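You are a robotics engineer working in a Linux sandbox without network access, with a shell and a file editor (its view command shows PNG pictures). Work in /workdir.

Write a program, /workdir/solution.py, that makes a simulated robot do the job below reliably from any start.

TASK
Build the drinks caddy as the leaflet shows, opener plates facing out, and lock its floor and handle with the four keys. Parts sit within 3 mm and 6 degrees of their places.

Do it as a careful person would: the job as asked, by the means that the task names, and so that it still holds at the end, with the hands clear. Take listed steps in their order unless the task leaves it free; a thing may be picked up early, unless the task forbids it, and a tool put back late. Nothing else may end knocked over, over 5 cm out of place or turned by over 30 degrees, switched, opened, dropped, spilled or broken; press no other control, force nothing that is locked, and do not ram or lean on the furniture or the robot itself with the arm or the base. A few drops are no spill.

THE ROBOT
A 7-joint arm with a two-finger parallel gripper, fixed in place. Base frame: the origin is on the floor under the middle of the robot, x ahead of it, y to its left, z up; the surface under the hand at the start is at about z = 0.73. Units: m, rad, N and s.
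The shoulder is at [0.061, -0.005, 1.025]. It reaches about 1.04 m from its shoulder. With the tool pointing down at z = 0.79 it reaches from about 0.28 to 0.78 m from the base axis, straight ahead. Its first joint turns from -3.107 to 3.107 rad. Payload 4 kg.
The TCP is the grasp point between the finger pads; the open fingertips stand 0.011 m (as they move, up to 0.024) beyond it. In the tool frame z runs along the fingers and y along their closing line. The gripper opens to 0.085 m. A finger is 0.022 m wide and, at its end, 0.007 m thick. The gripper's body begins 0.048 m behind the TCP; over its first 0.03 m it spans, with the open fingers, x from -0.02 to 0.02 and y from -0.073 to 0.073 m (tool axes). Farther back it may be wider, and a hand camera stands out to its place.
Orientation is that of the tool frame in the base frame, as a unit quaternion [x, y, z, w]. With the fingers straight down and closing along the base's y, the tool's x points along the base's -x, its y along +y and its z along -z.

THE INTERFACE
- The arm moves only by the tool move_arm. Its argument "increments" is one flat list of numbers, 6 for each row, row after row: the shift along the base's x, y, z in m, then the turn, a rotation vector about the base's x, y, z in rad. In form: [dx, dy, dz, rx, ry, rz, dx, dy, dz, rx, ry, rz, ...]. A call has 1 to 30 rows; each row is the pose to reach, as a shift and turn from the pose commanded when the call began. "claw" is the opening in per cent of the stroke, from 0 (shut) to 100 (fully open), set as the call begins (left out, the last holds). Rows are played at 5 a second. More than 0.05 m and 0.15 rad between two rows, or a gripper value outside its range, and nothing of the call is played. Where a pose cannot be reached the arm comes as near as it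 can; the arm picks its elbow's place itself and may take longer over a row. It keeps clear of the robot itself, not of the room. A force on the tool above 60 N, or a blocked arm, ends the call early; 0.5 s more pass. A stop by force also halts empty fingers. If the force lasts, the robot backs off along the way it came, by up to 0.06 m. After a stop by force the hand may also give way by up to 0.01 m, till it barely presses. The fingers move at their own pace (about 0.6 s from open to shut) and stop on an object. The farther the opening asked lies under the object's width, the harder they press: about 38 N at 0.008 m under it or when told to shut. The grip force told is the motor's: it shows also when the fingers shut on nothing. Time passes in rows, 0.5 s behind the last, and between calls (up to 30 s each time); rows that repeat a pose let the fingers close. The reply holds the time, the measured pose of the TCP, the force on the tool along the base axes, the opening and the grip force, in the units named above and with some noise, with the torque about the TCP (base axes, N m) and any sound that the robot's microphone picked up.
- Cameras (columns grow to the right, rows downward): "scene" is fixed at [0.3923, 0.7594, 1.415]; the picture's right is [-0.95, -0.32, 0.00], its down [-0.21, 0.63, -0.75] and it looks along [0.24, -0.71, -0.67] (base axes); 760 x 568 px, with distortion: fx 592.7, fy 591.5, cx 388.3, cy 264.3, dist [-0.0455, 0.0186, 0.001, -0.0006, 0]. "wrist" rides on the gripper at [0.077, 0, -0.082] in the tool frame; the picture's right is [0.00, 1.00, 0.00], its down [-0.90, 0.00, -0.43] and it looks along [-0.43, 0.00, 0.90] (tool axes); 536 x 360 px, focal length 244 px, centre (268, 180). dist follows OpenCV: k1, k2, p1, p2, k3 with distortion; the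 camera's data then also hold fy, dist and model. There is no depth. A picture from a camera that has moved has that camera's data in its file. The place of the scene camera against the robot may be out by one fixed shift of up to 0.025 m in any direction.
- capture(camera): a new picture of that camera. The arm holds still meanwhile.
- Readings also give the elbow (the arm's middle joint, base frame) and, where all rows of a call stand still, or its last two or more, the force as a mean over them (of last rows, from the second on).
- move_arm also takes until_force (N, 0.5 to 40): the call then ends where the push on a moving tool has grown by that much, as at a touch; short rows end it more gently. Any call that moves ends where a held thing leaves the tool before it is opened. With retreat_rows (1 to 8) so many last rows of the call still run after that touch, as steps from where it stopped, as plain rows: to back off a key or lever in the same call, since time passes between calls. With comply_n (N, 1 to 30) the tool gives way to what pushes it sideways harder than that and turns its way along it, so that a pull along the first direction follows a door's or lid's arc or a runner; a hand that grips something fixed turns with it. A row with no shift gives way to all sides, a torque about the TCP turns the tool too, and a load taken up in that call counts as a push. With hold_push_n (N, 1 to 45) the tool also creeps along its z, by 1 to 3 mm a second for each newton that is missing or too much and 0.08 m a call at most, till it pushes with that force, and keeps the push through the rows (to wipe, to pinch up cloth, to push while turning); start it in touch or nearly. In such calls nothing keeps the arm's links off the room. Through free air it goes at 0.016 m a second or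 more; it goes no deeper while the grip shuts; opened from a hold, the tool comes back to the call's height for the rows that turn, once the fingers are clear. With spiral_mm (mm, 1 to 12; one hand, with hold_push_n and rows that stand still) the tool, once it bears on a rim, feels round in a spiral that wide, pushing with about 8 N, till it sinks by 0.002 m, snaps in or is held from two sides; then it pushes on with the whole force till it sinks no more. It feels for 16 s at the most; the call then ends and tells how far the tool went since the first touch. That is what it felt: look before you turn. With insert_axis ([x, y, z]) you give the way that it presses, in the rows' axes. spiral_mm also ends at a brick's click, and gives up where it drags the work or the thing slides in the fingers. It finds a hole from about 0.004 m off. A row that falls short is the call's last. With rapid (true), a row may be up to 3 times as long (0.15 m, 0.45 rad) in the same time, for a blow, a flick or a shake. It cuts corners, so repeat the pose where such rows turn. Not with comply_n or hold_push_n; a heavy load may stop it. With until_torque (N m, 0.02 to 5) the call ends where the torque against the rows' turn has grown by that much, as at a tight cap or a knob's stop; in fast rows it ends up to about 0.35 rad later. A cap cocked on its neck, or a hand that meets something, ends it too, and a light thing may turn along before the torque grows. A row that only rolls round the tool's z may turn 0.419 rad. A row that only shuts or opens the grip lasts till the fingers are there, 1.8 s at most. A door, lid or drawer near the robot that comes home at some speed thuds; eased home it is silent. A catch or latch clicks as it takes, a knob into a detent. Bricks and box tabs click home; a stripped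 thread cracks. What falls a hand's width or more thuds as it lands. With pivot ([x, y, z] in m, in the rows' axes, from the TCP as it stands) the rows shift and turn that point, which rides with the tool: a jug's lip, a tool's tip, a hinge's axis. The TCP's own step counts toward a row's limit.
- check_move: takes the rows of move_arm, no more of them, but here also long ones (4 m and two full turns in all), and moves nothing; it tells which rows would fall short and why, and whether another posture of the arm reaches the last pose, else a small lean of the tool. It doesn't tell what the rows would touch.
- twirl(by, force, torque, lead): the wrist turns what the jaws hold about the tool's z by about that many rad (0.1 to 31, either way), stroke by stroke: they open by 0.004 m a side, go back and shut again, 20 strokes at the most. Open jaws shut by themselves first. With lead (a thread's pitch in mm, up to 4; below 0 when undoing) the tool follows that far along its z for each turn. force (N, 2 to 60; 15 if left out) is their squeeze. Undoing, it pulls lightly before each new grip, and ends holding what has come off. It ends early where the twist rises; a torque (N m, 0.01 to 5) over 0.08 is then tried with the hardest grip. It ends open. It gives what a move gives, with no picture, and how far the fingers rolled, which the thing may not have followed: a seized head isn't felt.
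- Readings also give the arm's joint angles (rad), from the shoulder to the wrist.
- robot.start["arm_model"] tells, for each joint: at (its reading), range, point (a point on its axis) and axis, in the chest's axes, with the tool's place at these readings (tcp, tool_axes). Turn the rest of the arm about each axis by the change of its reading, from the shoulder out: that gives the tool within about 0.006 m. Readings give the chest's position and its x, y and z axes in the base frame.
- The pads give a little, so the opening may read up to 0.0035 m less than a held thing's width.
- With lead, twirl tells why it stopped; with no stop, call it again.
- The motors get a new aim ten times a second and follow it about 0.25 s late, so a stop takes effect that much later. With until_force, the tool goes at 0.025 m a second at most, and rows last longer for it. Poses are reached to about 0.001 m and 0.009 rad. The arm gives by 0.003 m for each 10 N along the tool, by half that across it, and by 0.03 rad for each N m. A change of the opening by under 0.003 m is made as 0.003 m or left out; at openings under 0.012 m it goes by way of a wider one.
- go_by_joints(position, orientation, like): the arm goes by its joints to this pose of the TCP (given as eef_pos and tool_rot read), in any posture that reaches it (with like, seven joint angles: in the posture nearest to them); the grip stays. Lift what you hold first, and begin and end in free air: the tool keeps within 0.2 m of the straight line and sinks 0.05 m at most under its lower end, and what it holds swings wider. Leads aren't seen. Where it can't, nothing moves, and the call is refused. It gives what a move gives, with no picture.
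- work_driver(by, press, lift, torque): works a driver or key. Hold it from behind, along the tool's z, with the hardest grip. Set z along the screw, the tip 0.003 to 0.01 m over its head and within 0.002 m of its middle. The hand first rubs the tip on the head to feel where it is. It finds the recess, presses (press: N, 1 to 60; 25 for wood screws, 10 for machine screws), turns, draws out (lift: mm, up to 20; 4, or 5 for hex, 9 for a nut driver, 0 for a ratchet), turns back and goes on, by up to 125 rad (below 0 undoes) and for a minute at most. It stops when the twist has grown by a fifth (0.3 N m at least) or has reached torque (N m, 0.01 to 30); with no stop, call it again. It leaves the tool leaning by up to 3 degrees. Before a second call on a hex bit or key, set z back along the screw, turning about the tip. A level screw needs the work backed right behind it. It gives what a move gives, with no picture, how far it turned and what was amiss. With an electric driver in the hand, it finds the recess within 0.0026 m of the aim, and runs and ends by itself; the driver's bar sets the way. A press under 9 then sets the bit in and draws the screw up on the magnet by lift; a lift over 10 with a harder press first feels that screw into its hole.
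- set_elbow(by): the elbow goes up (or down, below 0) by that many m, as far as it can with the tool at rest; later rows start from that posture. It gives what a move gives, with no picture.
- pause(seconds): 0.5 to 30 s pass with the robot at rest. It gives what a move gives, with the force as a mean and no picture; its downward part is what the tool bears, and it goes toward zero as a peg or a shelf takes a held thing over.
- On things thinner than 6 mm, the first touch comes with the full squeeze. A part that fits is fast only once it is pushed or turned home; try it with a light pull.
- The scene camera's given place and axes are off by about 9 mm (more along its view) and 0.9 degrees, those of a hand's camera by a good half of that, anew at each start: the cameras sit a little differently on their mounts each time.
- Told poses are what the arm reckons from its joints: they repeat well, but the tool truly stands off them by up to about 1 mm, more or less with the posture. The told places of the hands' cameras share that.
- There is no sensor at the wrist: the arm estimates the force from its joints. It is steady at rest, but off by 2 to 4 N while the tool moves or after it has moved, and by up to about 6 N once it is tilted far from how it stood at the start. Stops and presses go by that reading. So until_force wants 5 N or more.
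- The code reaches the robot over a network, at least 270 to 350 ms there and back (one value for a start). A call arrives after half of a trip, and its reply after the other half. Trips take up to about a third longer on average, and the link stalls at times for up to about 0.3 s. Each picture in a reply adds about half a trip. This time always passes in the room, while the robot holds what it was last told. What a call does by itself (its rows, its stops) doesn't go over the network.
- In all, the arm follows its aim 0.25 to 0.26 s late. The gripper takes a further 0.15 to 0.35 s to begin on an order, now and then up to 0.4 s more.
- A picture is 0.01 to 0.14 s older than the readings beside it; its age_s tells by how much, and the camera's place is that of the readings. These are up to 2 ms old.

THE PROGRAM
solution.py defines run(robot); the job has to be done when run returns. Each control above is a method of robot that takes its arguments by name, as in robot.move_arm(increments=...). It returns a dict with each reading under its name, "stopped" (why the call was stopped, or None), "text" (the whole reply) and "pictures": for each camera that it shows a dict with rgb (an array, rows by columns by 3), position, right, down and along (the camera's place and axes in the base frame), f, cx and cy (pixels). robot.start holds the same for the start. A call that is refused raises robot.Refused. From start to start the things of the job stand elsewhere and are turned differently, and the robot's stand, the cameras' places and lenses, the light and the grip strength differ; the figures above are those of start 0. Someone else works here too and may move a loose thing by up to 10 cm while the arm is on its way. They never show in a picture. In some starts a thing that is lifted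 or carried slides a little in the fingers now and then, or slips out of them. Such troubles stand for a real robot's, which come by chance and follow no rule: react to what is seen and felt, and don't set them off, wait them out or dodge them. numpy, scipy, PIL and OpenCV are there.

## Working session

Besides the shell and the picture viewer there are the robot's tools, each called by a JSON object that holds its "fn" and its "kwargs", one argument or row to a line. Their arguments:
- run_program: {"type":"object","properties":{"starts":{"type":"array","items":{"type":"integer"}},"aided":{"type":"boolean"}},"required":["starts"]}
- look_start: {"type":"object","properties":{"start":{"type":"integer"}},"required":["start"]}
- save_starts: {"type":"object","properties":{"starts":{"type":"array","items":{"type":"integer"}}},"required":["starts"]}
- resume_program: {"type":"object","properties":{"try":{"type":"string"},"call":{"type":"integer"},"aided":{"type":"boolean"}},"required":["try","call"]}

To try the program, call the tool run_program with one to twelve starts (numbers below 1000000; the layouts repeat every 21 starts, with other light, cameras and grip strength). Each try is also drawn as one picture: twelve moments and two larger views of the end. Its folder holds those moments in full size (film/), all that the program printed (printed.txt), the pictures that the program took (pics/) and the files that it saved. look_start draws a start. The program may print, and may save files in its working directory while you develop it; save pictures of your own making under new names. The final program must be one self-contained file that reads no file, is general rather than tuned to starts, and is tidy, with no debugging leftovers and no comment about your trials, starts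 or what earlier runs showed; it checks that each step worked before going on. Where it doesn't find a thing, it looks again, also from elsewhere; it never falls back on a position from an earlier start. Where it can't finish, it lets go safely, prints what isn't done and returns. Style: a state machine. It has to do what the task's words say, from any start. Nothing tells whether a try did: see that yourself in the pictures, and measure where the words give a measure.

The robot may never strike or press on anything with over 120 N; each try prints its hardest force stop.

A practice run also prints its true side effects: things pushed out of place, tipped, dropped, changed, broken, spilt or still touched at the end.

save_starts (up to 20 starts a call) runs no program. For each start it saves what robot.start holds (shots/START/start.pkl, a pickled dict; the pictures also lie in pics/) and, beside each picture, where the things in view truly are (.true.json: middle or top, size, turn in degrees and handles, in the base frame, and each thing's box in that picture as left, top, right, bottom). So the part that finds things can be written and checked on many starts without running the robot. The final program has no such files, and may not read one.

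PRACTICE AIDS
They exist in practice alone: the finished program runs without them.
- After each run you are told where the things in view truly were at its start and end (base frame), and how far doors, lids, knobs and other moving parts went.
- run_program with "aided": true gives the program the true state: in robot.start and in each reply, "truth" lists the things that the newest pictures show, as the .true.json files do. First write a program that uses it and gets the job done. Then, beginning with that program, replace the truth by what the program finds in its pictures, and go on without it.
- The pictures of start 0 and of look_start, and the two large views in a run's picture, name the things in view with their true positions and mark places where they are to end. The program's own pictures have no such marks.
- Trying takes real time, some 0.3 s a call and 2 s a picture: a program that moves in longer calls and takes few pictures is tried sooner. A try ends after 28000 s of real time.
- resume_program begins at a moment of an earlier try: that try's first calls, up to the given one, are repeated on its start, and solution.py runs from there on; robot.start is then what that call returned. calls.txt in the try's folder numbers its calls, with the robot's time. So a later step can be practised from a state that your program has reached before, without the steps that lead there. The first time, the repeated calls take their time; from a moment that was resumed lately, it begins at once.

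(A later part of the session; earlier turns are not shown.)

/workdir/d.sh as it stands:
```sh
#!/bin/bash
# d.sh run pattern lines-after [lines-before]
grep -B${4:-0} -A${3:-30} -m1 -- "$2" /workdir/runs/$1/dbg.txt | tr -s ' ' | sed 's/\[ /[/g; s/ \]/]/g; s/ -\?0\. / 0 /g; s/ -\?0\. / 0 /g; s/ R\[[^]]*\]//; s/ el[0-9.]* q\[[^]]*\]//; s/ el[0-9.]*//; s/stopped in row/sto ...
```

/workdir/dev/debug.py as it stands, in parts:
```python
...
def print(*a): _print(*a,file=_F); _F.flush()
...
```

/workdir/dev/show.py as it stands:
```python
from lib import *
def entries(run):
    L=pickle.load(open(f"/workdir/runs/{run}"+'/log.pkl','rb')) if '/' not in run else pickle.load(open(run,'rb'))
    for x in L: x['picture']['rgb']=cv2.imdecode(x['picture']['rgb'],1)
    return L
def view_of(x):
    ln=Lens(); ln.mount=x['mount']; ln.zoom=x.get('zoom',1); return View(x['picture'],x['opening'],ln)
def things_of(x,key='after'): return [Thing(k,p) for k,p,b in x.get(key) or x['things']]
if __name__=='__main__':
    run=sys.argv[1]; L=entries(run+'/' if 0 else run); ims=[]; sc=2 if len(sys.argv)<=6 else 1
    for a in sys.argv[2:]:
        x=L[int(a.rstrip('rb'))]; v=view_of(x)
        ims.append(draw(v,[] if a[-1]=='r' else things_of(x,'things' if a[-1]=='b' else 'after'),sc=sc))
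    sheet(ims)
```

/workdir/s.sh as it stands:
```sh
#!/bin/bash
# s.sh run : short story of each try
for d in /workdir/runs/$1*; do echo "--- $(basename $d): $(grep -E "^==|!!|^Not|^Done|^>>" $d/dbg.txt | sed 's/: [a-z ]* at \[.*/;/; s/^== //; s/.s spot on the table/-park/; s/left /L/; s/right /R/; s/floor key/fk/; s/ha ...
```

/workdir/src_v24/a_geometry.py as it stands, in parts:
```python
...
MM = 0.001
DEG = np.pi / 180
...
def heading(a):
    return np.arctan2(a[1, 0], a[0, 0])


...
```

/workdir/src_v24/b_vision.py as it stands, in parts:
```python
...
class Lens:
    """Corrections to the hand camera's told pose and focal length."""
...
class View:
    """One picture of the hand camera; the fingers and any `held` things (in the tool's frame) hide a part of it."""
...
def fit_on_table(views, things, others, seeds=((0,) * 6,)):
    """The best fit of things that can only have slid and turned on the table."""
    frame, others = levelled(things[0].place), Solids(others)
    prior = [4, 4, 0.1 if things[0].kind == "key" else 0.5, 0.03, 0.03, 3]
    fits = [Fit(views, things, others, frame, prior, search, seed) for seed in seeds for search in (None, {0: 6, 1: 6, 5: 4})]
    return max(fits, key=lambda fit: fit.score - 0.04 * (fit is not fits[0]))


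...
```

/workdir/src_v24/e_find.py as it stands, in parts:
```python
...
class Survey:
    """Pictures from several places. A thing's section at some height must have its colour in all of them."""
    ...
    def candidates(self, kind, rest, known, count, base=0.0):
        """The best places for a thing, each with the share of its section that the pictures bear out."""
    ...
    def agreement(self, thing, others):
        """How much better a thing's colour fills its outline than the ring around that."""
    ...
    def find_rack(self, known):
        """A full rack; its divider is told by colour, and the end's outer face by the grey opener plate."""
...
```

{"fn": "run_program", "kwargs": {
  "starts": [146,149,150,151,152,153,154,155,156,157]
}}

```text
start 146: the program ran to its end; ended at 641 s after 244 calls; force stops 0; side effects: none; picture: runs/028_start146/film.png
truly, at the start (base frame, m): caddy floor middle [0.594, 0.133, 0.742], turned -84.0 degrees; caddy end middle [0.67, 0.338, 0.844], turned 106.0 degrees; caddy side middle [0.654, 0.392, 0.774], turned -74.0 degrees; cross divider middle [0.64, 0.442, 0.762], turned -74.0 degrees; caddy end middle [0.527, -0.121, 0.844], turned -83.0 degrees; caddy side middle [0.533, -0.177, 0.774], turned -83.0 degrees; short divider middle [0.539, -0.229, 0.762], turned -83.0 degrees; caddy handle middle [0.741, 0.161, 0.739], turned -82.0 degrees; tusk key middle [0.516, 0.316, 0.751], turned 103.0 degrees; tusk key middle [0.52, -0.033, 0.751], turned 43.0 degrees; tusk key middle [0.468, 0.357, 0.751], turned -170.0 degrees; tusk key middle [0.466, -0.044, 0.751], turned 3.0 degrees; board rack middle [0.533, -0.173, 0.743], turned -83.0 degrees; key block middle [0.468, 0.12,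 0.742], turned -90.0 degrees
truly, at the end (base frame, m): caddy floor middle [0.595, 0.129, 0.742], turned -85.0 degrees; caddy end middle [0.588, 0.207, 0.836], turned 95.0 degrees; caddy side middle [0.654, 0.392, 0.774], turned -74.0 degrees; cross divider middle [0.64, 0.442, 0.762], turned -74.0 degrees; caddy end middle [0.527, -0.121, 0.844], turned -83.0 degrees; caddy handle middle [0.741, 0.161, 0.739], turned -82.0 degrees; tusk key middle [0.516, 0.316, 0.751], turned 103.0 degrees; tusk key middle [0.497, -0.045, 0.751], turned -6.0 degrees; tusk key middle [0.468, 0.357, 0.751], turned -170.0 degrees; tusk key middle [0.466, -0.044, 0.751], turned 3.0 degrees; end rack middle [0.655, 0.388, 0.743], turned -74.0 degrees
Not done, because the end is not to be seen. Still to be put in: right end, left floor key, right floor key, far side, near side, cross divider, short divider, handle's first end, handle, left handle key, right handle key.

start 149: the program ran to its end; ended at 911 s after 431 calls; force stops 0; side effects: none; picture: runs/028_start149/film.png
truly, at the start (base frame, m): caddy floor middle [0.609, 0.08, 0.742], turned -81.0 degrees; caddy end middle [0.615, 0.319, 0.844], turned 65.0 degrees; caddy side middle [0.638, 0.37, 0.774], turned -115.0 degrees; cross divider middle [0.66, 0.417, 0.762], turned -115.0 degrees; caddy end middle [0.714, -0.186, 0.844], turned -104.0 degrees; caddy side middle [0.7, -0.24, 0.774], turned -104.0 degrees; short divider middle [0.687, -0.29, 0.762], turned -104.0 degrees; caddy handle middle [0.747, 0.075, 0.739], turned -89.0 degrees; tusk key middle [0.624, -0.114, 0.751], turned 67.0 degrees; tusk key middle [0.666, 0.241, 0.751], turned -67.0 degrees; tusk key middle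 [0.503, -0.144, 0.751], turned 119.0 degrees; tusk key middle [0.528, 0.239, 0.751], turned -164.0 degrees; key block middle [0.468, 0.07, 0.742], turned -90.0 degrees; board rack middle [0.701, -0.236, 0.743], turned -104.0 degrees; polishing cloth middle [0.58, -0.53, 0.751], its own corners [[0.492, -0.496, 0.739], [0.539, -0.539, 0.732], [0.542, -0.583, 0.755], [0.703, -0.443, 0.731]], 28% lying open
truly, at the end (base frame, m): caddy floor middle [0.607, 0.078, 0.742], turned -82.0 degrees; caddy end middle [0.595, 0.155, 0.836], turned 98.0 degrees; caddy side middle [0.678, 0.089, 0.79], turned 8.0 degrees; cross divider middle [0.606, 0.079, 0.802], turned 98.0 degrees; caddy end middle [0.617, 0.001, 0.836], turned -82.0 degrees; caddy side middle [0.535, 0.07, 0.79], turned 8.0 degrees; short divider middle [0.606, 0.079, 0.802], turned 8.0 degrees; caddy handle middle [0.606, 0.078, 0.911], turned -82.0 degrees; tusk key middle [0.592, 0.17, 0.919], turned -82.0 degrees; tusk key middle [0.593, 0.17, 0.753], turned -82.0 degrees; end rack middle [0.637, 0.366, 0.743], turned -114.0 degrees; key block middle [0.468, 0.07, 0.742], turned -90.0 degrees; caddy leaflet middle [0.885, 0.115, 0.863], turned -91.0 degrees
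Done: the caddy is built and locked.

start 150: the program ran to its end; ended at 816 s after 410 calls; force stops 0; side effects: none; picture: runs/028_start150/film.png
truly, at the start (base frame, m): caddy floor middle [0.572, 0.143, 0.742], turned -90.0 degrees; caddy end middle [0.563, 0.386, 0.844], turned 100.0 degrees; caddy side middle [0.554, 0.441, 0.774], turned -80.0 degrees; cross divider middle [0.546, 0.492, 0.762], turned -80.0 degrees; caddy end middle [0.535, -0.097, 0.844], turned -97.0 degrees; caddy side middle [0.528, -0.153, 0.774], turned -97.0 degrees; short divider middle [0.522, -0.204, 0.762], turned -97.0 degrees; caddy handle middle [0.693, 0.16, 0.739], turned -87.0 degrees; tusk key middle [0.433, -0.036, 0.751], turned 148.0 degrees; tusk key middle [0.399, 0.427, 0.751], turned 9.0 degrees; tusk key middle [0.42, -0.075, 0.751], turned 96.0 degrees; tusk key middle [0.616, -0.029, 0.751], turned 84.0 degrees; key block middle [0.418, 0.12, 0.742], turned -90.0 degrees; end rack middle [0.555, 0.437, 0.743], turned -80.0 degrees; caddy leaflet middle [0.828, 0.096, 0.863], turned -89.0 degrees
truly, at the end (base frame, m): caddy floor middle [0.574, 0.139, 0.742], turned -92.0 degrees; caddy end middle [0.577, 0.217, 0.836], turned 88.0 degrees; caddy side middle [0.502, 0.143, 0.79], turned -2.0 degrees; cross divider middle [0.575, 0.141, 0.802], turned -92.0 degrees; caddy end middle [0.571, 0.062, 0.836], turned -92.0 degrees; caddy side middle [0.646, 0.138, 0.79], turned -2.0 degrees; short divider middle [0.575, 0.141, 0.802], turned -2.0 degrees; caddy handle middle [0.574, 0.139, 0.911], turned -92.0 degrees; tusk key middle [0.577, 0.232, 0.919], turned 88.0 degrees; tusk key middle [0.578, 0.232, 0.753], turned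 -92.0 degrees; tusk key middle [0.57, 0.047, 0.919], turned 88.0 degrees; end rack middle [0.555, 0.437, 0.743], turned -80.0 degrees; key block middle [0.418, 0.12, 0.742], turned -90.0 degrees; caddy leaflet middle [0.828, 0.096, 0.863], turned -89.0 degrees
Done: the caddy is built and locked.

start 151: the program ran to its end; ended at 788 s after 384 calls; force stops 0; side effects: none; picture: runs/028_start151/film.png
truly, at the start (base frame, m): caddy floor middle [0.557, 0.245, 0.742], turned -90.0 degrees; caddy end middle [0.564, 0.441, 0.844], turned 84.0 degrees; caddy side middle [0.57, 0.497, 0.774], turned -96.0 degrees; cross divider middle [0.576, 0.549, 0.762], turned -96.0 degrees; caddy end middle [0.577, -0.023, 0.844], turned -87.0 degrees; caddy side middle [0.58, -0.079, 0.774], turned -87.0 degrees; short divider middle [0.583, -0.131, 0.762], turned -87.0 degrees; caddy handle middle [0.69, 0.212, 0.739], turned -81.0 degrees; tusk key middle [0.431, 0.413, 0.751], turned 130.0 degrees; tusk key middle [0.564, 0.039, 0.751], turned -167.0 degrees; tusk key middle [0.383, 0.047, 0.751], turned -106.0 degrees; tusk key middle [0.472, 0.07, 0.751], turned 2.0 degrees; key block middle [0.418, 0.22, 0.742], turned -90.0 degrees; end rack middle [0.57, 0.493, 0.743], turned -96.0 degrees
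truly, at the end (base frame, m): caddy floor middle [0.558, 0.243, 0.742], turned -92.0 degrees; caddy end middle [0.56, 0.321, 0.836], turned 88.0 degrees; caddy side middle [0.63, 0.242, 0.79], turned 178.0 degrees; cross divider middle [0.558, 0.245, 0.802], turned -92.0 degrees; caddy end middle [0.555, 0.166, 0.836], turned -92.0 degrees; caddy side middle [0.486, 0.247, 0.79], turned -2.0 degrees; short divider middle [0.558, 0.245, 0.802], turned -2.0 degrees; caddy handle middle [0.558, 0.243, 0.911], turned -92.0 degrees; tusk key middle [0.554, 0.15, 0.919], turned -92.0 degrees; tusk key middle [0.56, 0.336, 0.919], turned -92.0 degrees; tusk key middle [0.561, 0.336, 0.753], turned 88.0 degrees; end rack middle [0.57, 0.493, 0.743], turned -96.0 degrees; key block middle [0.418, 0.22, 0.742], turned -90.0 degrees; caddy leaflet middle [0.874, 0.269, 0.863], turned -79.0 degrees
Done: the caddy is built and locked.

start 152: the program ran to its end; ended at 1023 s after 498 calls; force stops 0; side effects: none; picture: runs/028_start152/film.png
truly, at the start (base frame, m): caddy floor middle [0.613, 0.22, 0.742], turned -90.0 degrees; caddy end middle [0.602, 0.458, 0.844], turned 126.0 degrees; caddy side middle [0.569, 0.503, 0.774], turned -54.0 degrees; cross divider middle [0.538, 0.545, 0.762], turned -54.0 degrees; caddy end middle [0.537, 0.022, 0.844], turned -95.0 degrees; caddy side middle [0.533, -0.034, 0.774], turned -95.0 degrees; short divider middle [0.529, -0.085, 0.762], turned -95.0 degrees; caddy handle middle [0.731, 0.208, 0.739], turned 89.0 degrees; tusk key middle [0.761, 0.374, 0.751], turned -41.0 degrees; tusk key middle [0.581, 0.363, 0.751], turned 11.0 degrees; tusk key middle [0.505, 0.169, 0.751], turned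 149.0 degrees; tusk key middle [0.618, -0.132, 0.751], turned -92.0 degrees; key block middle [0.468, 0.22, 0.742], turned -90.0 degrees; end rack middle [0.571, 0.5, 0.743], turned -54.0 degrees
truly, at the end (base frame, m): caddy floor middle [0.597, 0.218, 0.742], turned -91.0 degrees; caddy end middle [0.597, 0.297, 0.836], turned 90.0 degrees; caddy side middle [0.525, 0.22, 0.79], turned -1.0 degrees; cross divider middle [0.597, 0.219, 0.802], turned -90.0 degrees; caddy end middle [0.596, 0.141, 0.836], turned -91.0 degrees; caddy side middle [0.669, 0.219, 0.79], turned -1.0 degrees; short divider middle [0.597, 0.219, 0.802], turned 0.0 degrees; caddy handle middle [0.596, 0.218, 0.911], turned -91.0 degrees; tusk key middle [0.595, 0.126, 0.919], turned 90.0 degrees; tusk key middle [0.597, 0.311, 0.919], turned 90.0 degrees; tusk key middle [0.596, 0.126, 0.753], turned -90.0 degrees; tusk key middle [0.598, 0.311, 0.753], turned 90.0 degrees; end rack middle [0.571, 0.5, 0.743], turned -54.0 degrees; key block middle [0.468, 0.22, 0.742], turned -90.0 degrees; caddy leaflet middle [0.93, 0.235, 0.863], turned -87.0 degrees
Done: the caddy is built and locked.

start 153: the program ran to its end; ended at 852 s after 425 calls; force stops 0; side effects: none; picture: runs/028_start153/film.png
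truly, at the start (base frame, m): caddy floor middle [0.546, 0.154, 0.742], turned -96.0 degrees; caddy end middle [0.478, 0.45, 0.844], turned 86.0 degrees; caddy side middle [0.482, 0.506, 0.774], turned -94.0 degrees; cross divider middle [0.486, 0.558, 0.762], turned -94.0 degrees; caddy end middle [0.567, -0.015, 0.844], turned -84.0 degrees; caddy side middle [0.574, -0.071, 0.774], turned -84.0 degrees; short divider middle [0.579, -0.122, 0.762], turned -84.0 degrees; caddy handle middle [0.689, 0.235, 0.739], turned -96.0 degrees; tusk key middle [0.558, 0.371, 0.751], turned 142.0 degrees; tusk key middle [0.426, 0.359, 0.751], turned -131.0 degrees; tusk key middle [0.398, 0.089, 0.751], turned -99.0 degrees; key block middle [0.418, 0.22, 0.742], turned -90.0 degrees; end rack middle [0.481, 0.502, 0.743], turned -94.0 degrees
truly, at the end (base frame, m): caddy floor middle [0.551, 0.167, 0.742], turned -97.0 degrees; caddy end middle [0.56, 0.245, 0.836], turned 83.0 degrees; caddy side middle [0.48, 0.177, 0.79], turned -7.0 degrees; cross divider middle [0.551, 0.168, 0.802], turned -97.0 degrees; caddy end middle [0.541, 0.091, 0.836], turned -97.0 degrees; caddy side middle [0.623, 0.16, 0.79], turned -7.0 degrees; short divider middle [0.552, 0.168, 0.802], turned -7.0 degrees; caddy handle middle [0.55, 0.168, 0.911], turned 83.0 degrees; tusk key middle [0.563, 0.259, 0.753], turned -97.0 degrees; tusk key middle [0.539, 0.076, 0.919], turned -97.0 degrees; tusk key middle [0.561, 0.26, 0.919], turned -97.0 degrees; key block middle [0.418, 0.22, 0.742], turned -90.0 degrees; end rack middle [0.481, 0.502, 0.743], turned -94.0 degrees; caddy leaflet middle [0.873, 0.303, 0.863], turned -82.0 degrees
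Done: the caddy is built and locked.

start 154: the program ran to its end; ended at 808 s after 396 calls; force stops 0; side effects: none; picture: runs/028_start154/film.png
truly, at the start (base frame, m): caddy floor middle [0.574, 0.125, 0.742], turned -93.0 degrees; caddy end middle [0.557, 0.363, 0.844], turned 74.0 degrees; caddy side middle [0.572, 0.417, 0.774], turned -106.0 degrees; cross divider middle [0.586, 0.467, 0.762], turned -106.0 degrees; caddy end middle [0.605, -0.123, 0.844], turned -70.0 degrees; caddy side middle [0.625, -0.176, 0.774], turned -70.0 degrees; short divider middle [0.643, -0.224, 0.762], turned -70.0 degrees; caddy handle middle [0.72, 0.152, 0.739], turned -91.0 degrees; tusk key middle [0.395, -0.023, 0.751], turned 131.0 degrees; tusk key middle [0.388, 0.302, 0.751], turned 83.0 degrees; tusk key middle [0.581, 0.273, 0.751], turned 98.0 degrees; tusk key middle [0.466, -0.052, 0.751], turned -169.0 degrees; key block middle [0.418, 0.12, 0.742], turned -90.0 degrees; board rack middle [0.623, -0.172, 0.743], turned -70.0 degrees; caddy leaflet middle [0.853, 0.187, 0.863], turned -89.0 degrees; end rack middle [0.571, 0.413, 0.743], turned -106.0 degrees
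truly, at the end (base frame, m): caddy floor middle [0.575, 0.123, 0.742], turned -93.0 degrees; caddy end middle [0.579, 0.201, 0.836], turned 87.0 degrees; caddy side middle [0.503, 0.128, 0.79], turned -3.0 degrees; cross divider middle [0.576, 0.124, 0.802], turned -93.0 degrees; caddy end middle [0.571, 0.046, 0.836], turned -93.0 degrees; caddy side middle [0.647, 0.12, 0.79], turned -3.0 degrees; short divider middle [0.576, 0.124, 0.802], turned -3.0 degrees; caddy handle middle [0.575, 0.123, 0.911], turned -93.0 degrees; tusk key middle [0.58, 0.215, 0.919], turned -93.0 degrees; tusk key middle [0.569, 0.03, 0.753], turned -93.0 degrees; tusk key middle [0.57, 0.03, 0.919], turned -93.0 degrees; tusk key middle [0.58, 0.215, 0.753], turned -93.0 degrees; end rack middle [0.571, 0.412, 0.743], turned -106.0 degrees; key block middle [0.418, 0.12, 0.742], turned -90.0 degrees; caddy leaflet middle [0.853, 0.187, 0.863], turned -89.0 degrees
Done: the caddy is built and locked.

start 155: the program ran to its end; ended at 865 s after 438 calls; force stops 0; side effects: none; picture: runs/028_start155/film.png
truly, at the start (base frame, m): caddy floor middle [0.613, 0.173, 0.742], turned -92.0 degrees; caddy end middle [0.614, 0.347, 0.844], turned 79.0 degrees; caddy side middle [0.625, 0.402, 0.774], turned -101.0 degrees; cross divider middle [0.635, 0.453, 0.762], turned -101.0 degrees; caddy end middle [0.521, -0.083, 0.844], turned -96.0 degrees; caddy side middle [0.516, -0.139, 0.774], turned -96.0 degrees; short divider middle [0.51, -0.19, 0.762], turned -96.0 degrees; caddy handle middle [0.739, 0.166, 0.739], turned -90.0 degrees; tusk key middle [0.521, 0.448, 0.751], turned -109.0 degrees; tusk key middle [0.515, 0.025, 0.751], turned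 35.0 degrees; tusk key middle [0.578, 0.0, 0.751], turned 107.0 degrees; tusk key middle [0.689, -0.002, 0.751], turned -102.0 degrees; key block middle [0.468, 0.17, 0.742], turned -90.0 degrees; board rack middle [0.516, -0.135, 0.743], turned -96.0 degrees; end rack middle [0.624, 0.398, 0.743], turned -101.0 degrees; caddy leaflet middle [0.876, 0.203, 0.863], turned -89.0 degrees
truly, at the end (base frame, m): caddy floor middle [0.616, 0.168, 0.742], turned -91.0 degrees; caddy end middle [0.618, 0.246, 0.836], turned 89.0 degrees; caddy side middle [0.688, 0.168, 0.79], turned -1.0 degrees; cross divider middle [0.616, 0.169, 0.802], turned 89.0 degrees; caddy end middle [0.614, 0.09, 0.836], turned -91.0 degrees; caddy side middle [0.544, 0.171, 0.79], turned -1.0 degrees; short divider middle [0.615, 0.169, 0.802], turned -1.0 degrees; caddy handle middle [0.616, 0.168, 0.911], turned -91.0 degrees; tusk key middle [0.618, 0.261, 0.919], turned -91.0 degrees; tusk key middle [0.618, 0.261, 0.753], turned 89.0 degrees; tusk key middle [0.614, 0.075, 0.919], turned -91.0 degrees; end rack middle [0.624, 0.398, 0.743], turned -101.0 degrees; key block middle [0.468, 0.17, 0.742], turned -90.0 degrees; caddy leaflet middle [0.876, 0.203, 0.863], turned -89.0 degrees
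Done: the caddy is built and locked.

start 156: the program ran to its end; ended at 806 s after 386 calls; force stops 0; side effects: none; picture: runs/028_start156/film.png
truly, at the start (base frame, m): caddy floor middle [0.546, 0.097, 0.742], turned -89.0 degrees; caddy end middle [0.628, 0.344, 0.844], turned 101.0 degrees; caddy side middle [0.617, 0.399, 0.774], turned -79.0 degrees; cross divider middle [0.607, 0.45, 0.762], turned -79.0 degrees; caddy end middle [0.518, -0.081, 0.844], turned -75.0 degrees; caddy side middle [0.532, -0.135, 0.774], turned -75.0 degrees; short divider middle [0.546, -0.185, 0.762], turned -75.0 degrees; caddy handle middle [0.692, 0.131, 0.739], turned -81.0 degrees; tusk key middle [0.56, 0.24, 0.751], turned -46.0 degrees; tusk key middle [0.659, -0.048, 0.751], turned 23.0 degrees; tusk key middle [0.458, 0.4, 0.751], turned 61.0 degrees; tusk key middle [0.388, -0.021, 0.751], turned -103.0 degrees; key block middle [0.418, 0.12, 0.742], turned -90.0 degrees; board rack middle [0.531, -0.131, 0.743], turned -75.0 degrees
truly, at the end (base frame, m): caddy floor middle [0.552, 0.112, 0.742], turned -90.0 degrees; caddy end middle [0.551, 0.19, 0.836], turned 90.0 degrees; caddy side middle [0.48, 0.112, 0.79], turned 0.0 degrees; cross divider middle [0.552, 0.113, 0.802], turned 90.0 degrees; caddy end middle [0.552, 0.033, 0.836], turned -90.0 degrees; caddy side middle [0.624, 0.113, 0.79], turned 0.0 degrees; short divider middle [0.552, 0.113, 0.802], turned 1.0 degrees; caddy handle middle [0.552, 0.111, 0.911], turned -90.0 degrees; tusk key middle [0.551, 0.019, 0.753], turned -90.0 degrees; tusk key middle [0.552, 0.204, 0.919], turned 90.0 degrees; tusk key middle [0.552, 0.204, 0.753], turned 90.0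 degrees; tusk key middle [0.552, 0.018, 0.919], turned 90.0 degrees; end rack middle [0.618, 0.395, 0.743], turned -79.0 degrees; key block middle [0.418, 0.12, 0.742], turned -90.0 degrees
Done: the caddy is built and locked.

start 157: the program ran to its end; ended at 806 s after 383 calls; force stops 0; side effects: none; picture: runs/028_start157/film.png
truly, at the start (base frame, m): caddy floor middle [0.662, 0.138, 0.742], turned -84.0 degrees; caddy end middle [0.639, 0.317, 0.844], turned 109.0 degrees; caddy side middle [0.621, 0.37, 0.774], turned -71.0 degrees; cross divider middle [0.603, 0.419, 0.762], turned -71.0 degrees; caddy end middle [0.737, -0.095, 0.844], turned -114.0 degrees; caddy side middle [0.713, -0.146, 0.774], turned -114.0 degrees; short divider middle [0.692, -0.194, 0.762], turned -114.0 degrees; caddy handle middle [0.809, 0.219, 0.739], turned 96.0 degrees; tusk key middle [0.825, -0.001, 0.751], turned -144.0 degrees; tusk key middle [0.59, -0.017, 0.751], turned 24.0 degrees; tusk key middle [0.57, -0.111, 0.751], turned -32.0 degrees; tusk key middle [0.489, -0.007, 0.751], turned -89.0 degrees; key block middle [0.518, 0.12, 0.742], turned -90.0 degrees; end rack middle [0.622, 0.366, 0.743], turned -71.0 degrees
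truly, at the end (base frame, m): caddy floor middle [0.665, 0.137, 0.742], turned -85.0 degrees; caddy end middle [0.659, 0.215, 0.836], turned 95.0 degrees; caddy side middle [0.737, 0.145, 0.79], turned -175.0 degrees; cross divider middle [0.666, 0.138, 0.802], turned -85.0 degrees; caddy end middle [0.673, 0.059, 0.836], turned -85.0 degrees; caddy side middle [0.594, 0.132, 0.79], turned 5.0 degrees; short divider middle [0.666, 0.138, 0.802], turned 5.0 degrees; caddy handle middle [0.666, 0.137, 0.911], turned 95.0 degrees; tusk key middle [0.658, 0.229, 0.919], turned 95.0 degrees; tusk key middle [0.658, 0.23, 0.753], turned 95.0 degrees; end rack middle [0.622, 0.365, 0.743], turned -71.0 degrees; key block middle [0.518, 0.12, 0.742], turned -90.0 degrees
Done: the caddy is built and locked.
```

```bash
cd /workdir && ./s.sh 028 1200; grep -n '??' runs/028_start146/dbg.txt | head; ./d.sh 028_start146 "== right end" 40
```

```text
--- 028_start146: key-park; Lend; Rend; !! approach : end is not where it was  10 !! list_things : end is not to be seen Not done, because end is not to be seen. Still to be put in: Rend, Lfk, right floor key, far side, near side, cross, short divider, h1, handle, left hk, right handle key. 
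--- 028_start149: handle-park; !! approach : handle is not where it was  2 key-park; handle-park; Lend; Rend; Lfk; Rfk; far side; near side; cross; short; h1; handle; Lhk; hm; Rhk; Done: caddy is built and locked. 
--- 028_start150: handle-park; key-park; Lend; Rend; Lfk; Rfk; key-park; far side; near side; cross; short; h1; handle; Lhk; hm; Rhk; Done: caddy is built and locked. 
--- 028_start151:  2 key-park; Lend; Rend; Lfk; Rfk; far side; near side; cross; short; h1; handle; Lhk; Rhk; Done: caddy is built and locked. 
--- 028_start152: handle-park;  2 key-park; floor's site; Lend; Rend; Lfk; Rfk; far side; near side; cross; !! retry cross does not go in !! retry cross keeps sliding in fingers !! reseat : cross meets something above table short; h1; handle; Lhk; hm; key-park; Rhk; Done: caddy is built and locked. 
--- 028_start153: handle-park; floor's site; Lend; Rend; handle-park; Lfk; Rfk; far side; near side; cross; short; h1; handle; Lhk;  2 hm; Rhk; Done: caddy is built and locked. 
--- 028_start154: key-park; Lend; handle-park; Rend; Lfk; Rfk; far side; near side; cross; short; h1; !! approach : handle is not where it was h1; handle; Lhk; Rhk; Done: caddy is built and locked. 
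--- 028_start155: handle-park;  3 key-park; Lend; Rend; Lfk; Rfk; far side; near side; cross; short; h1; handle; hm; Lhk; hm; Rhk; Done: caddy is built and locked. 
--- 028_start156: key-park; floor's site; Lend; Rend; Lfk; Rfk; far side; near side; cross; short; h1; handle; Lhk; hm; Rhk; Done: caddy is built and locked. 
--- 028_start157: handle-park; key-park; Lend; Rend; Lfk; Rfk; far side; near side; cross; short; h1; handle; Lhk; Rhk; Done: caddy is built and locked. 
== right end: end at [0.071, 0.354, 0.738] merit 8.7 grip [-0. 0 189.4] z [0. 0 -1.]
[67] 134s m1 [-0.3 -0.1 8.1 0.1 -0.0 -0.0] -> [0.5839, 0.2029, 0.9876] F[-1.0, 1.1, 0.3] w27.6 
[68] 135s m1 [0. 0 0 0 0 0.] c42 -> [0.5839, 0.2032, 0.9875] F[-1.3, 1.2, 0.3] w35.6 
[69] 140s m23 [-512.2 150.6 -0.0 -14.7 0.2 162.9] -> [0.0707, 0.3537, 0.9876] F[0.2, 0.4, 0.2] w35.6 
[70] picture 19
!! trouble in approach : the end is not where it was
recover
search
[71] 142s m2 [-0.4 0.4 56.9 0.1 0.0 -0.1] -> [0.0711, 0.3542, 1.044] F[-0.6, 0.8, 0.2] w35.6 
[72] 144s m1 [0. 0 0 0 0 0.] c35 -> [0.0712, 0.3543, 1.0444] F[-0.1, 0.5, 0.5] w29.6 
[73] 149s m23 [554.2 -524.2 0.1 37.0 -3.5 -164.5] -> [0.6249, -0.1699, 1.0441] F[0.6, 1.7, -1.7] w29.6 
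[74] picture 20
[75] 152s m4 [-179.9 -0.0 0.0 0.0 -0.0 -0.0] -> [0.445, -0.1694, 1.0441] F[-0.1, 1.4, -0.5] w29.6 
[76] picture 21
[77] 155s m9 [180.0 319.8 0.0 0.1 0.1 0.0] -> [0.6254, 0.1491, 1.0442] F[1.3, 1.3, -0.7] w29.6 
[78] picture 22
[79] 158s m5 [-180.0 0.2 0.0 0.0 0.0 0.0] -> [0.446, 0.15, 1.0445] F[0.5, 1.1, -1.7] w29.6 
[80] picture 23
[81] 162s m8 [-20.2 320. 0.1 0.0 0.0 0.0] -> [0.4254, 0.4705, 1.0452] F[-0.1, -0.1, -1.8] w29.6 
[82] picture 24
[83] 164s m4 [159.9 -20.1 0.5 0.0 -0.0 0.0] -> [0.5857, 0.4501, 1.0448] F[-1.3, 1.1, 0.5] w29.6 
[84] picture 25
list_things
try end 0.0 [0.6 0.3 0.7] [0. 0 1.]
try end 0.3 [0.0 0.3 0.7] [0. 0 1.]
try end 0.3 [0.5 -0.1 0.7] [0. 0 1.]
try end 0.2 [0.5 -0.2 0.7] [0. 0 1.]
try end 0.4 [0.5 -0.1 0.7] [0. 0 1.]
try side 0.7 [0.6 0.3 0.7] [0. 0 1.]
try side 0.3 [0.0 0.4 0.7] [0. 0 1.]
try side 0.3 [0.5 -0.1 0.7] [0. 0 1.]
try side 0.2 [0.5 -0.2 0.7] [0. 0 1.]
try side 0.2 [0.4 -0.1 0.8] [0. 1. 0.]
try side 0.2 [0.5 -0.0 0.8] [0. 1. 0.]
try side 0.3 [0.5 -0.1 0.7] [-1. 0 0.]
try side 0.2 [0.4 -0.1 0.7] [-1. 0 0.]
try short divider 0.7 [0.6 0.4 0.7] [0. 0 1.]
try short divider 0.0 [0.0 0.4 0.7] [0. 0 1.]
try short divider 0.3 [0.5 -0.2 0.7] [0. 0 1.]
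try short divider 0.3 [0.5 -0.2 0.7] [0. 0 1.]
try short divider 0.2 [0.4 -0.1 0.8] [0. 1. 0.]
```

```bash
cd /workdir && sed -n 1,60p runs/028_start146/dbg.txt | grep -v 'move' | cut -c1-170; cd dev && python show.py 028_start146 0r 1r 2r 3r 4r 5r 6r 7r
```

```text
  begin
    [2] 8s go_b 1 [0. 0. 0. 0. 0. 0.]  -> [0.6253, -0.1701, 1.0442] R[-39.9   0.4 175.2] F[0.4, 1.6, -1.2] T[-0.23, -0.06, -0.02] w85.2 el1.41 q[-0.4  0.4 -0.1] 
  search
    [4] picture 0
    [6] picture 1
    [8] picture 2
    [11] picture 3
    [14] picture 4
    [17] picture 5
  meet_floor
    [20] picture 6
    [23] picture 7
  list_things
      plate 0.4 0.82
      plate 0.6 0.6
      try handle 0.94 [0.74 0.16 0.73] [0. 0. 1.]
      try handle 0.78 [0.74 0.18 0.73] [0. 0. 1.]
      try handle 0.18 [ 0.48 -0.19  0.84] [-1.  0.  0.]
      try handle 0.17 [0.47 0.07 0.84] [-1.  0.  0.]
      try handle 0.65 [0.73 0.16 0.74] [0. 1. 0.]
      try handle 0.57 [0.73 0.18 0.74] [0. 1. 0.]
      try key block 0.95 [0.47 0.12 0.73] [0. 0. 1.]
      try key block 0.73 [0.47 0.14 0.73] [0. 0. 1.]
      try key 0.79 [ 0.47 -0.04  0.73] [0. 0. 1.]
      try key 0.81 [0.52 0.32 0.73] [0. 0. 1.]
      try key 0.54 [ 0.47 -0.08  0.74] [0. 1. 0.]
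      try key 0.52 [ 0.47 -0.01  0.74] [0. 1. 0.]
      try key 0.63 [0.47 0.36 0.77] [ 0.  0. -1.]
      try key 0.58 [ 0.47 -0.05  0.77] [ 0.  0. -1.]
      try key 0.79 [ 0.47 -0.04  0.73] [0. 0. 1.]
      try key 0.79 [0.47 0.36 0.73] [0. 0. 1.]
      try key 0.54 [ 0.47 -0.08  0.74] [0. 1. 0.]
      try key 0.52 [ 0.47 -0.01  0.74] [0. 1. 0.]
      try key 0.63 [0.47 0.36 0.77] [ 0.  0. -1.]
      try key 0.58 [ 0.47 -0.05  0.77] [ 0.  0. -1.]
      try key 0.79 [0.47 0.36 0.73] [0. 0. 1.]
      try key 0.76 [ 0.52 -0.03  0.73] [0. 0. 1.]
      try key 0.42 [ 0.5  -0.01  0.74] [0. 1. 0.]
      try key 0.41 [ 0.54 -0.06  0.74] [0. 1. 0.]
      try key 0.63 [0.47 0.36 0.77] [ 0.  0. -1.]
      try key 0.48 [ 0.52 -0.04  0.77] [ 0.  0. -1.]
      try key 0.76 [ 0.52 -0.03  0.73] [0. 0. 1.]
      try key 0.42 [ 0.5  -0.01  0.74] [0. 1. 0.]
      try key 0.41 [ 0.54 -0.06  0.74] [0. 1. 0.]
      try key 0.48 [ 0.52 -0.04  0.77] [ 0.  0. -1.]
      try key 0.37 [ 0.51 -0.02  0.77] [ 0.  0. -1.]
```

View /workdir/pics/a.png

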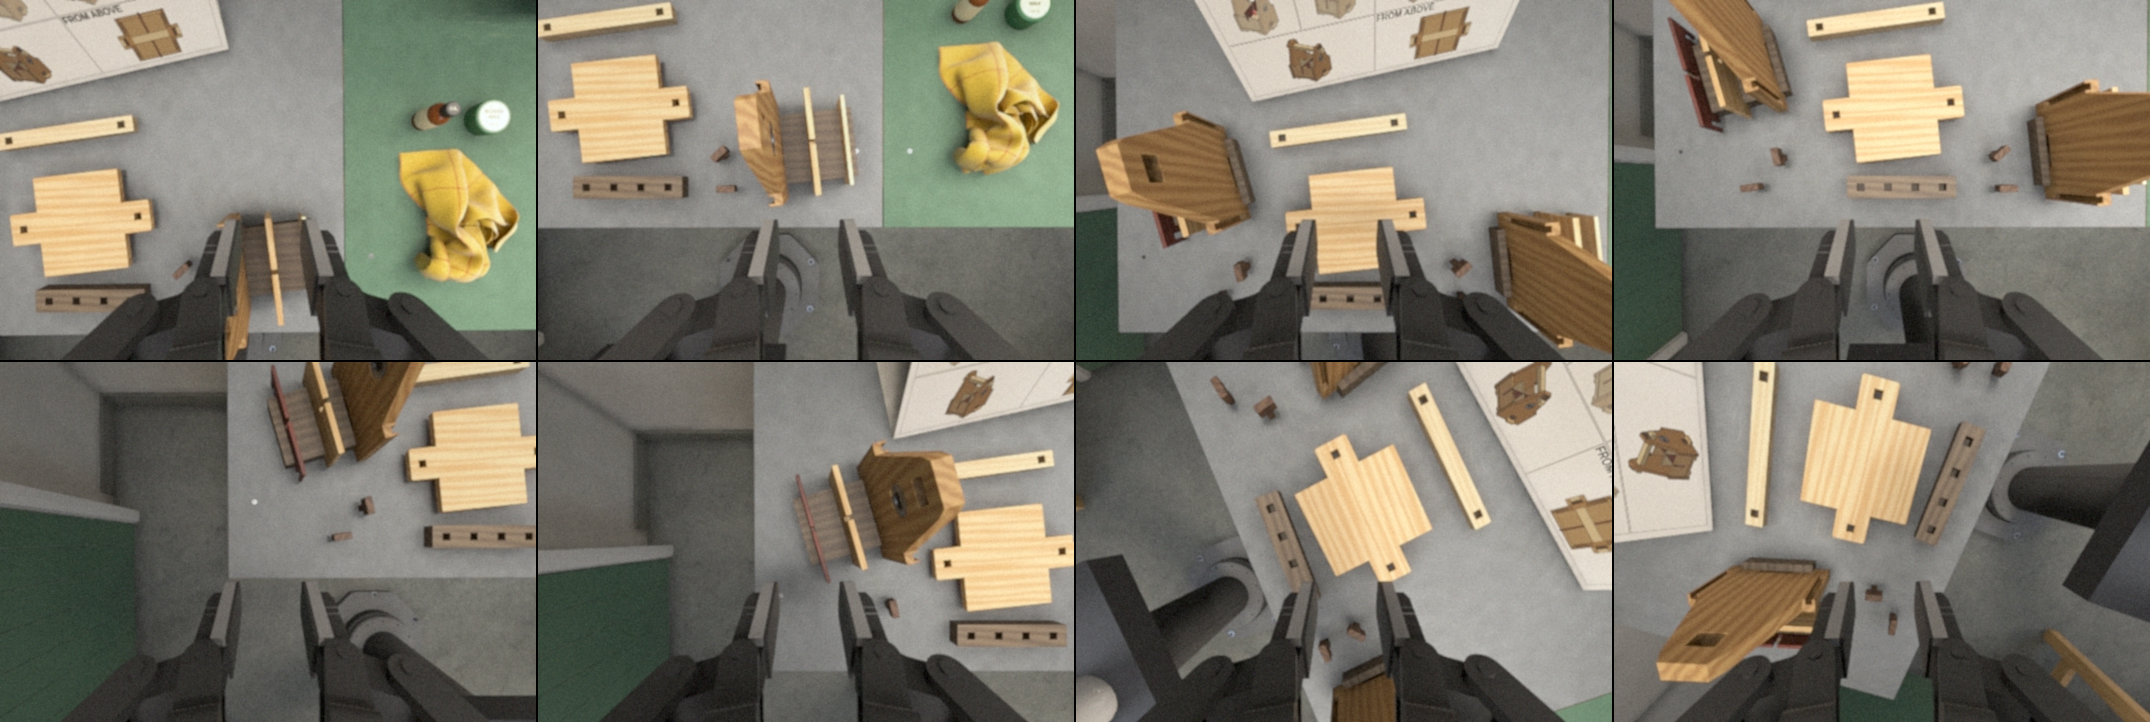

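```bash
cd /workdir/dev && cat > k1.py <<'EOF'
from show import *
L=entries('028_start146'); x=L[8]
ln=Lens(); ln.mount=x['mount']; ln.zoom=x['zoom']
V=[View(e['picture'],e['opening'],ln) for e in L[:8]]
T=things_of(x,'things'); print([(t.kind,t.place[:3,3].round(3).tolist()) for t in T])
known=T[:6]
s=Survey(V,[T[0]])
c=s.candidates("end",0,known,5,8*MM)
for a,p in c: print(round(float(a),2),p[:3,3],heading(p)/DEG)
g=s.find_rack(known); print([(t.kind,t.place[:3,3].round(3).tolist()) for t in g])
f=fit_on_table(V,g,known); print(f.score,f.count,[s.agreement(t,known+[u for u in g if u is not t]) for t in g])
g=T[2:6]; known=T[:2]
f=fit_on_table(V,g,known); print(f.score,f.count,[s.agreement(t,known+[u for u in g if u is not t]) for t in g])
EOF
OMP_NUM_THREADS=1 python k1.py
```

```text
[('floor', [0.594, 0.134, 0.73]), ('leaflet', [0.836, 0.1, 0.73]), ('end', [0.67, 0.338, 0.738]), ('side', [0.654, 0.392, 0.738]), ('cross divider', [0.639, 0.442, 0.738]), ('rack', [0.655, 0.388, 0.73]), ('end', [0.071, 0.354, 0.738]), ('side', [0.083, 0.409, 0.738]), ('short divider', [0.093, 0.46, 0.738]), ('rack', [0.082, 0.405, 0.73]), ('handle', [0.741, 0.162, 0.73]), ('key block', [0.468, 0.121, 0.73]), ('key', [0.516, 0.316, 0.73]), ('key', [0.466, -0.044, 0.73]), ('key', [0.468, 0.357, 0.73]), ('key', [0.52, -0.033, 0.73])]
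0.44 [0.25 0.27 0.74] 65.0
0.41 [0.66 0.14 0.74] 5.0
0.4 [0.66 0.15 0.74] 5.0
0.39 [0.27 0.26 0.74] 65.0
0.37 [0.23 0.27 0.74] 70.0
      plate 0.6 0.6
[('end', [0.071, 0.354, 0.738]), ('side', [0.083, 0.409, 0.738]), ('short divider', [0.093, 0.46, 0.738]), ('rack', [0.082, 0.405, 0.73])]
0.5446291278038125 93 [np.float64(0.751374561532897), np.float64(0.7), np.float64(0.12727272727272726), np.float64(0.5040642703100349)]
0.9097225406512603 1913 [np.float64(0.8886409924835558), np.float64(0.8972021919390173), np.float64(0.7109373718163117), np.float64(0.8630375850916737)]
```

```bash
cd /workdir && ls runs | tr '\n' ' ' | cut -c1-3000; echo; grep -h "off the model" runs/*/dbg.txt | awk '{print $2,$3}' | sort | uniq -c; grep -h "is not where it was" runs/0*/dbg.txt | sort | uniq -c
```

```text
002_start1 003_start4 004_start4 005_start3 006_start0 006_start10 006_start12 006_start14 006_start4 006_start5 007_start1 007_start15 007_start18 007_start2 007_start6 007_start7 007_start8 007_start9 008_start11 008_start13 008_start16 008_start17 008_start19 008_start3 009_start1 009_start14 009_start9 010_start1 011_start1 011_start14 011_start16 012_start1 012_start14 012_start16 012_start3 013_start1 013_start14 013_start16 013_start3 014_start1 014_start14 014_start16 014_start4 015_start1 015_start14 015_start16 015_start4 016_start22 016_start25 016_start35 016_start37 017_start35 017_start42 017_start47 017_start58 018_start58 019_start35 019_start58 019_start64 019_start67 019_start72 019_start76 020_start35 021_start105 021_start106 021_start107 021_start108 021_start109 021_start110 021_start111 021_start112 021_start113 021_start114 021_start115 021_start116 022_start117 022_start118 022_start119 022_start120 022_start121 022_start122 022_start123 022_start124 022_start126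 022_start127 023_start128 023_start129 023_start130 023_start131 023_start132 023_start133 023_start134 023_start135 023_start136 023_start137 024_start138 024_start139 024_start140 024_start141 024_start142 024_start143 024_start144 024_start145 024_start147 024_start148 025_start148 026_start148 027_start148 028_start146 028_start149 028_start150 028_start151 028_start152 028_start153 028_start154 028_start155 028_start156 028_start157 mock0 mock1 mock14 mock16 mock3 mock4 mock5 mock9 

     78 caddy end
     69 caddy floor
     34 caddy handle
    117 caddy side
     27 cross divider
     47 end is
      5 end rack
     40 key is
     68 short divider
     18 side is
    149 tusk key
      2 !! trouble in align : the floor is not where it was
      1 !! trouble in approach : the end is not where it was
     12 !! trouble in approach : the floor is not where it was
      8 !! trouble in approach : the handle is not where it was
      4 !! trouble in approach : the side is not where it was
      2 !! trouble in check : the floor is not where it was
      2 !! trouble in enter_hole : the caddy is not where it was
      5 !! trouble in insert : the floor is not where it was
      2 !! trouble in leave : the key is not where it was
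      1 !! trouble in reseat : the short divider is not where it was
      1 Not done, because the floor is not where it was. Still to be put in: handle, left handle key, right handle key.
      5 Not done: the floor is not where it was
      2 Not done: the handle is not where it was
```

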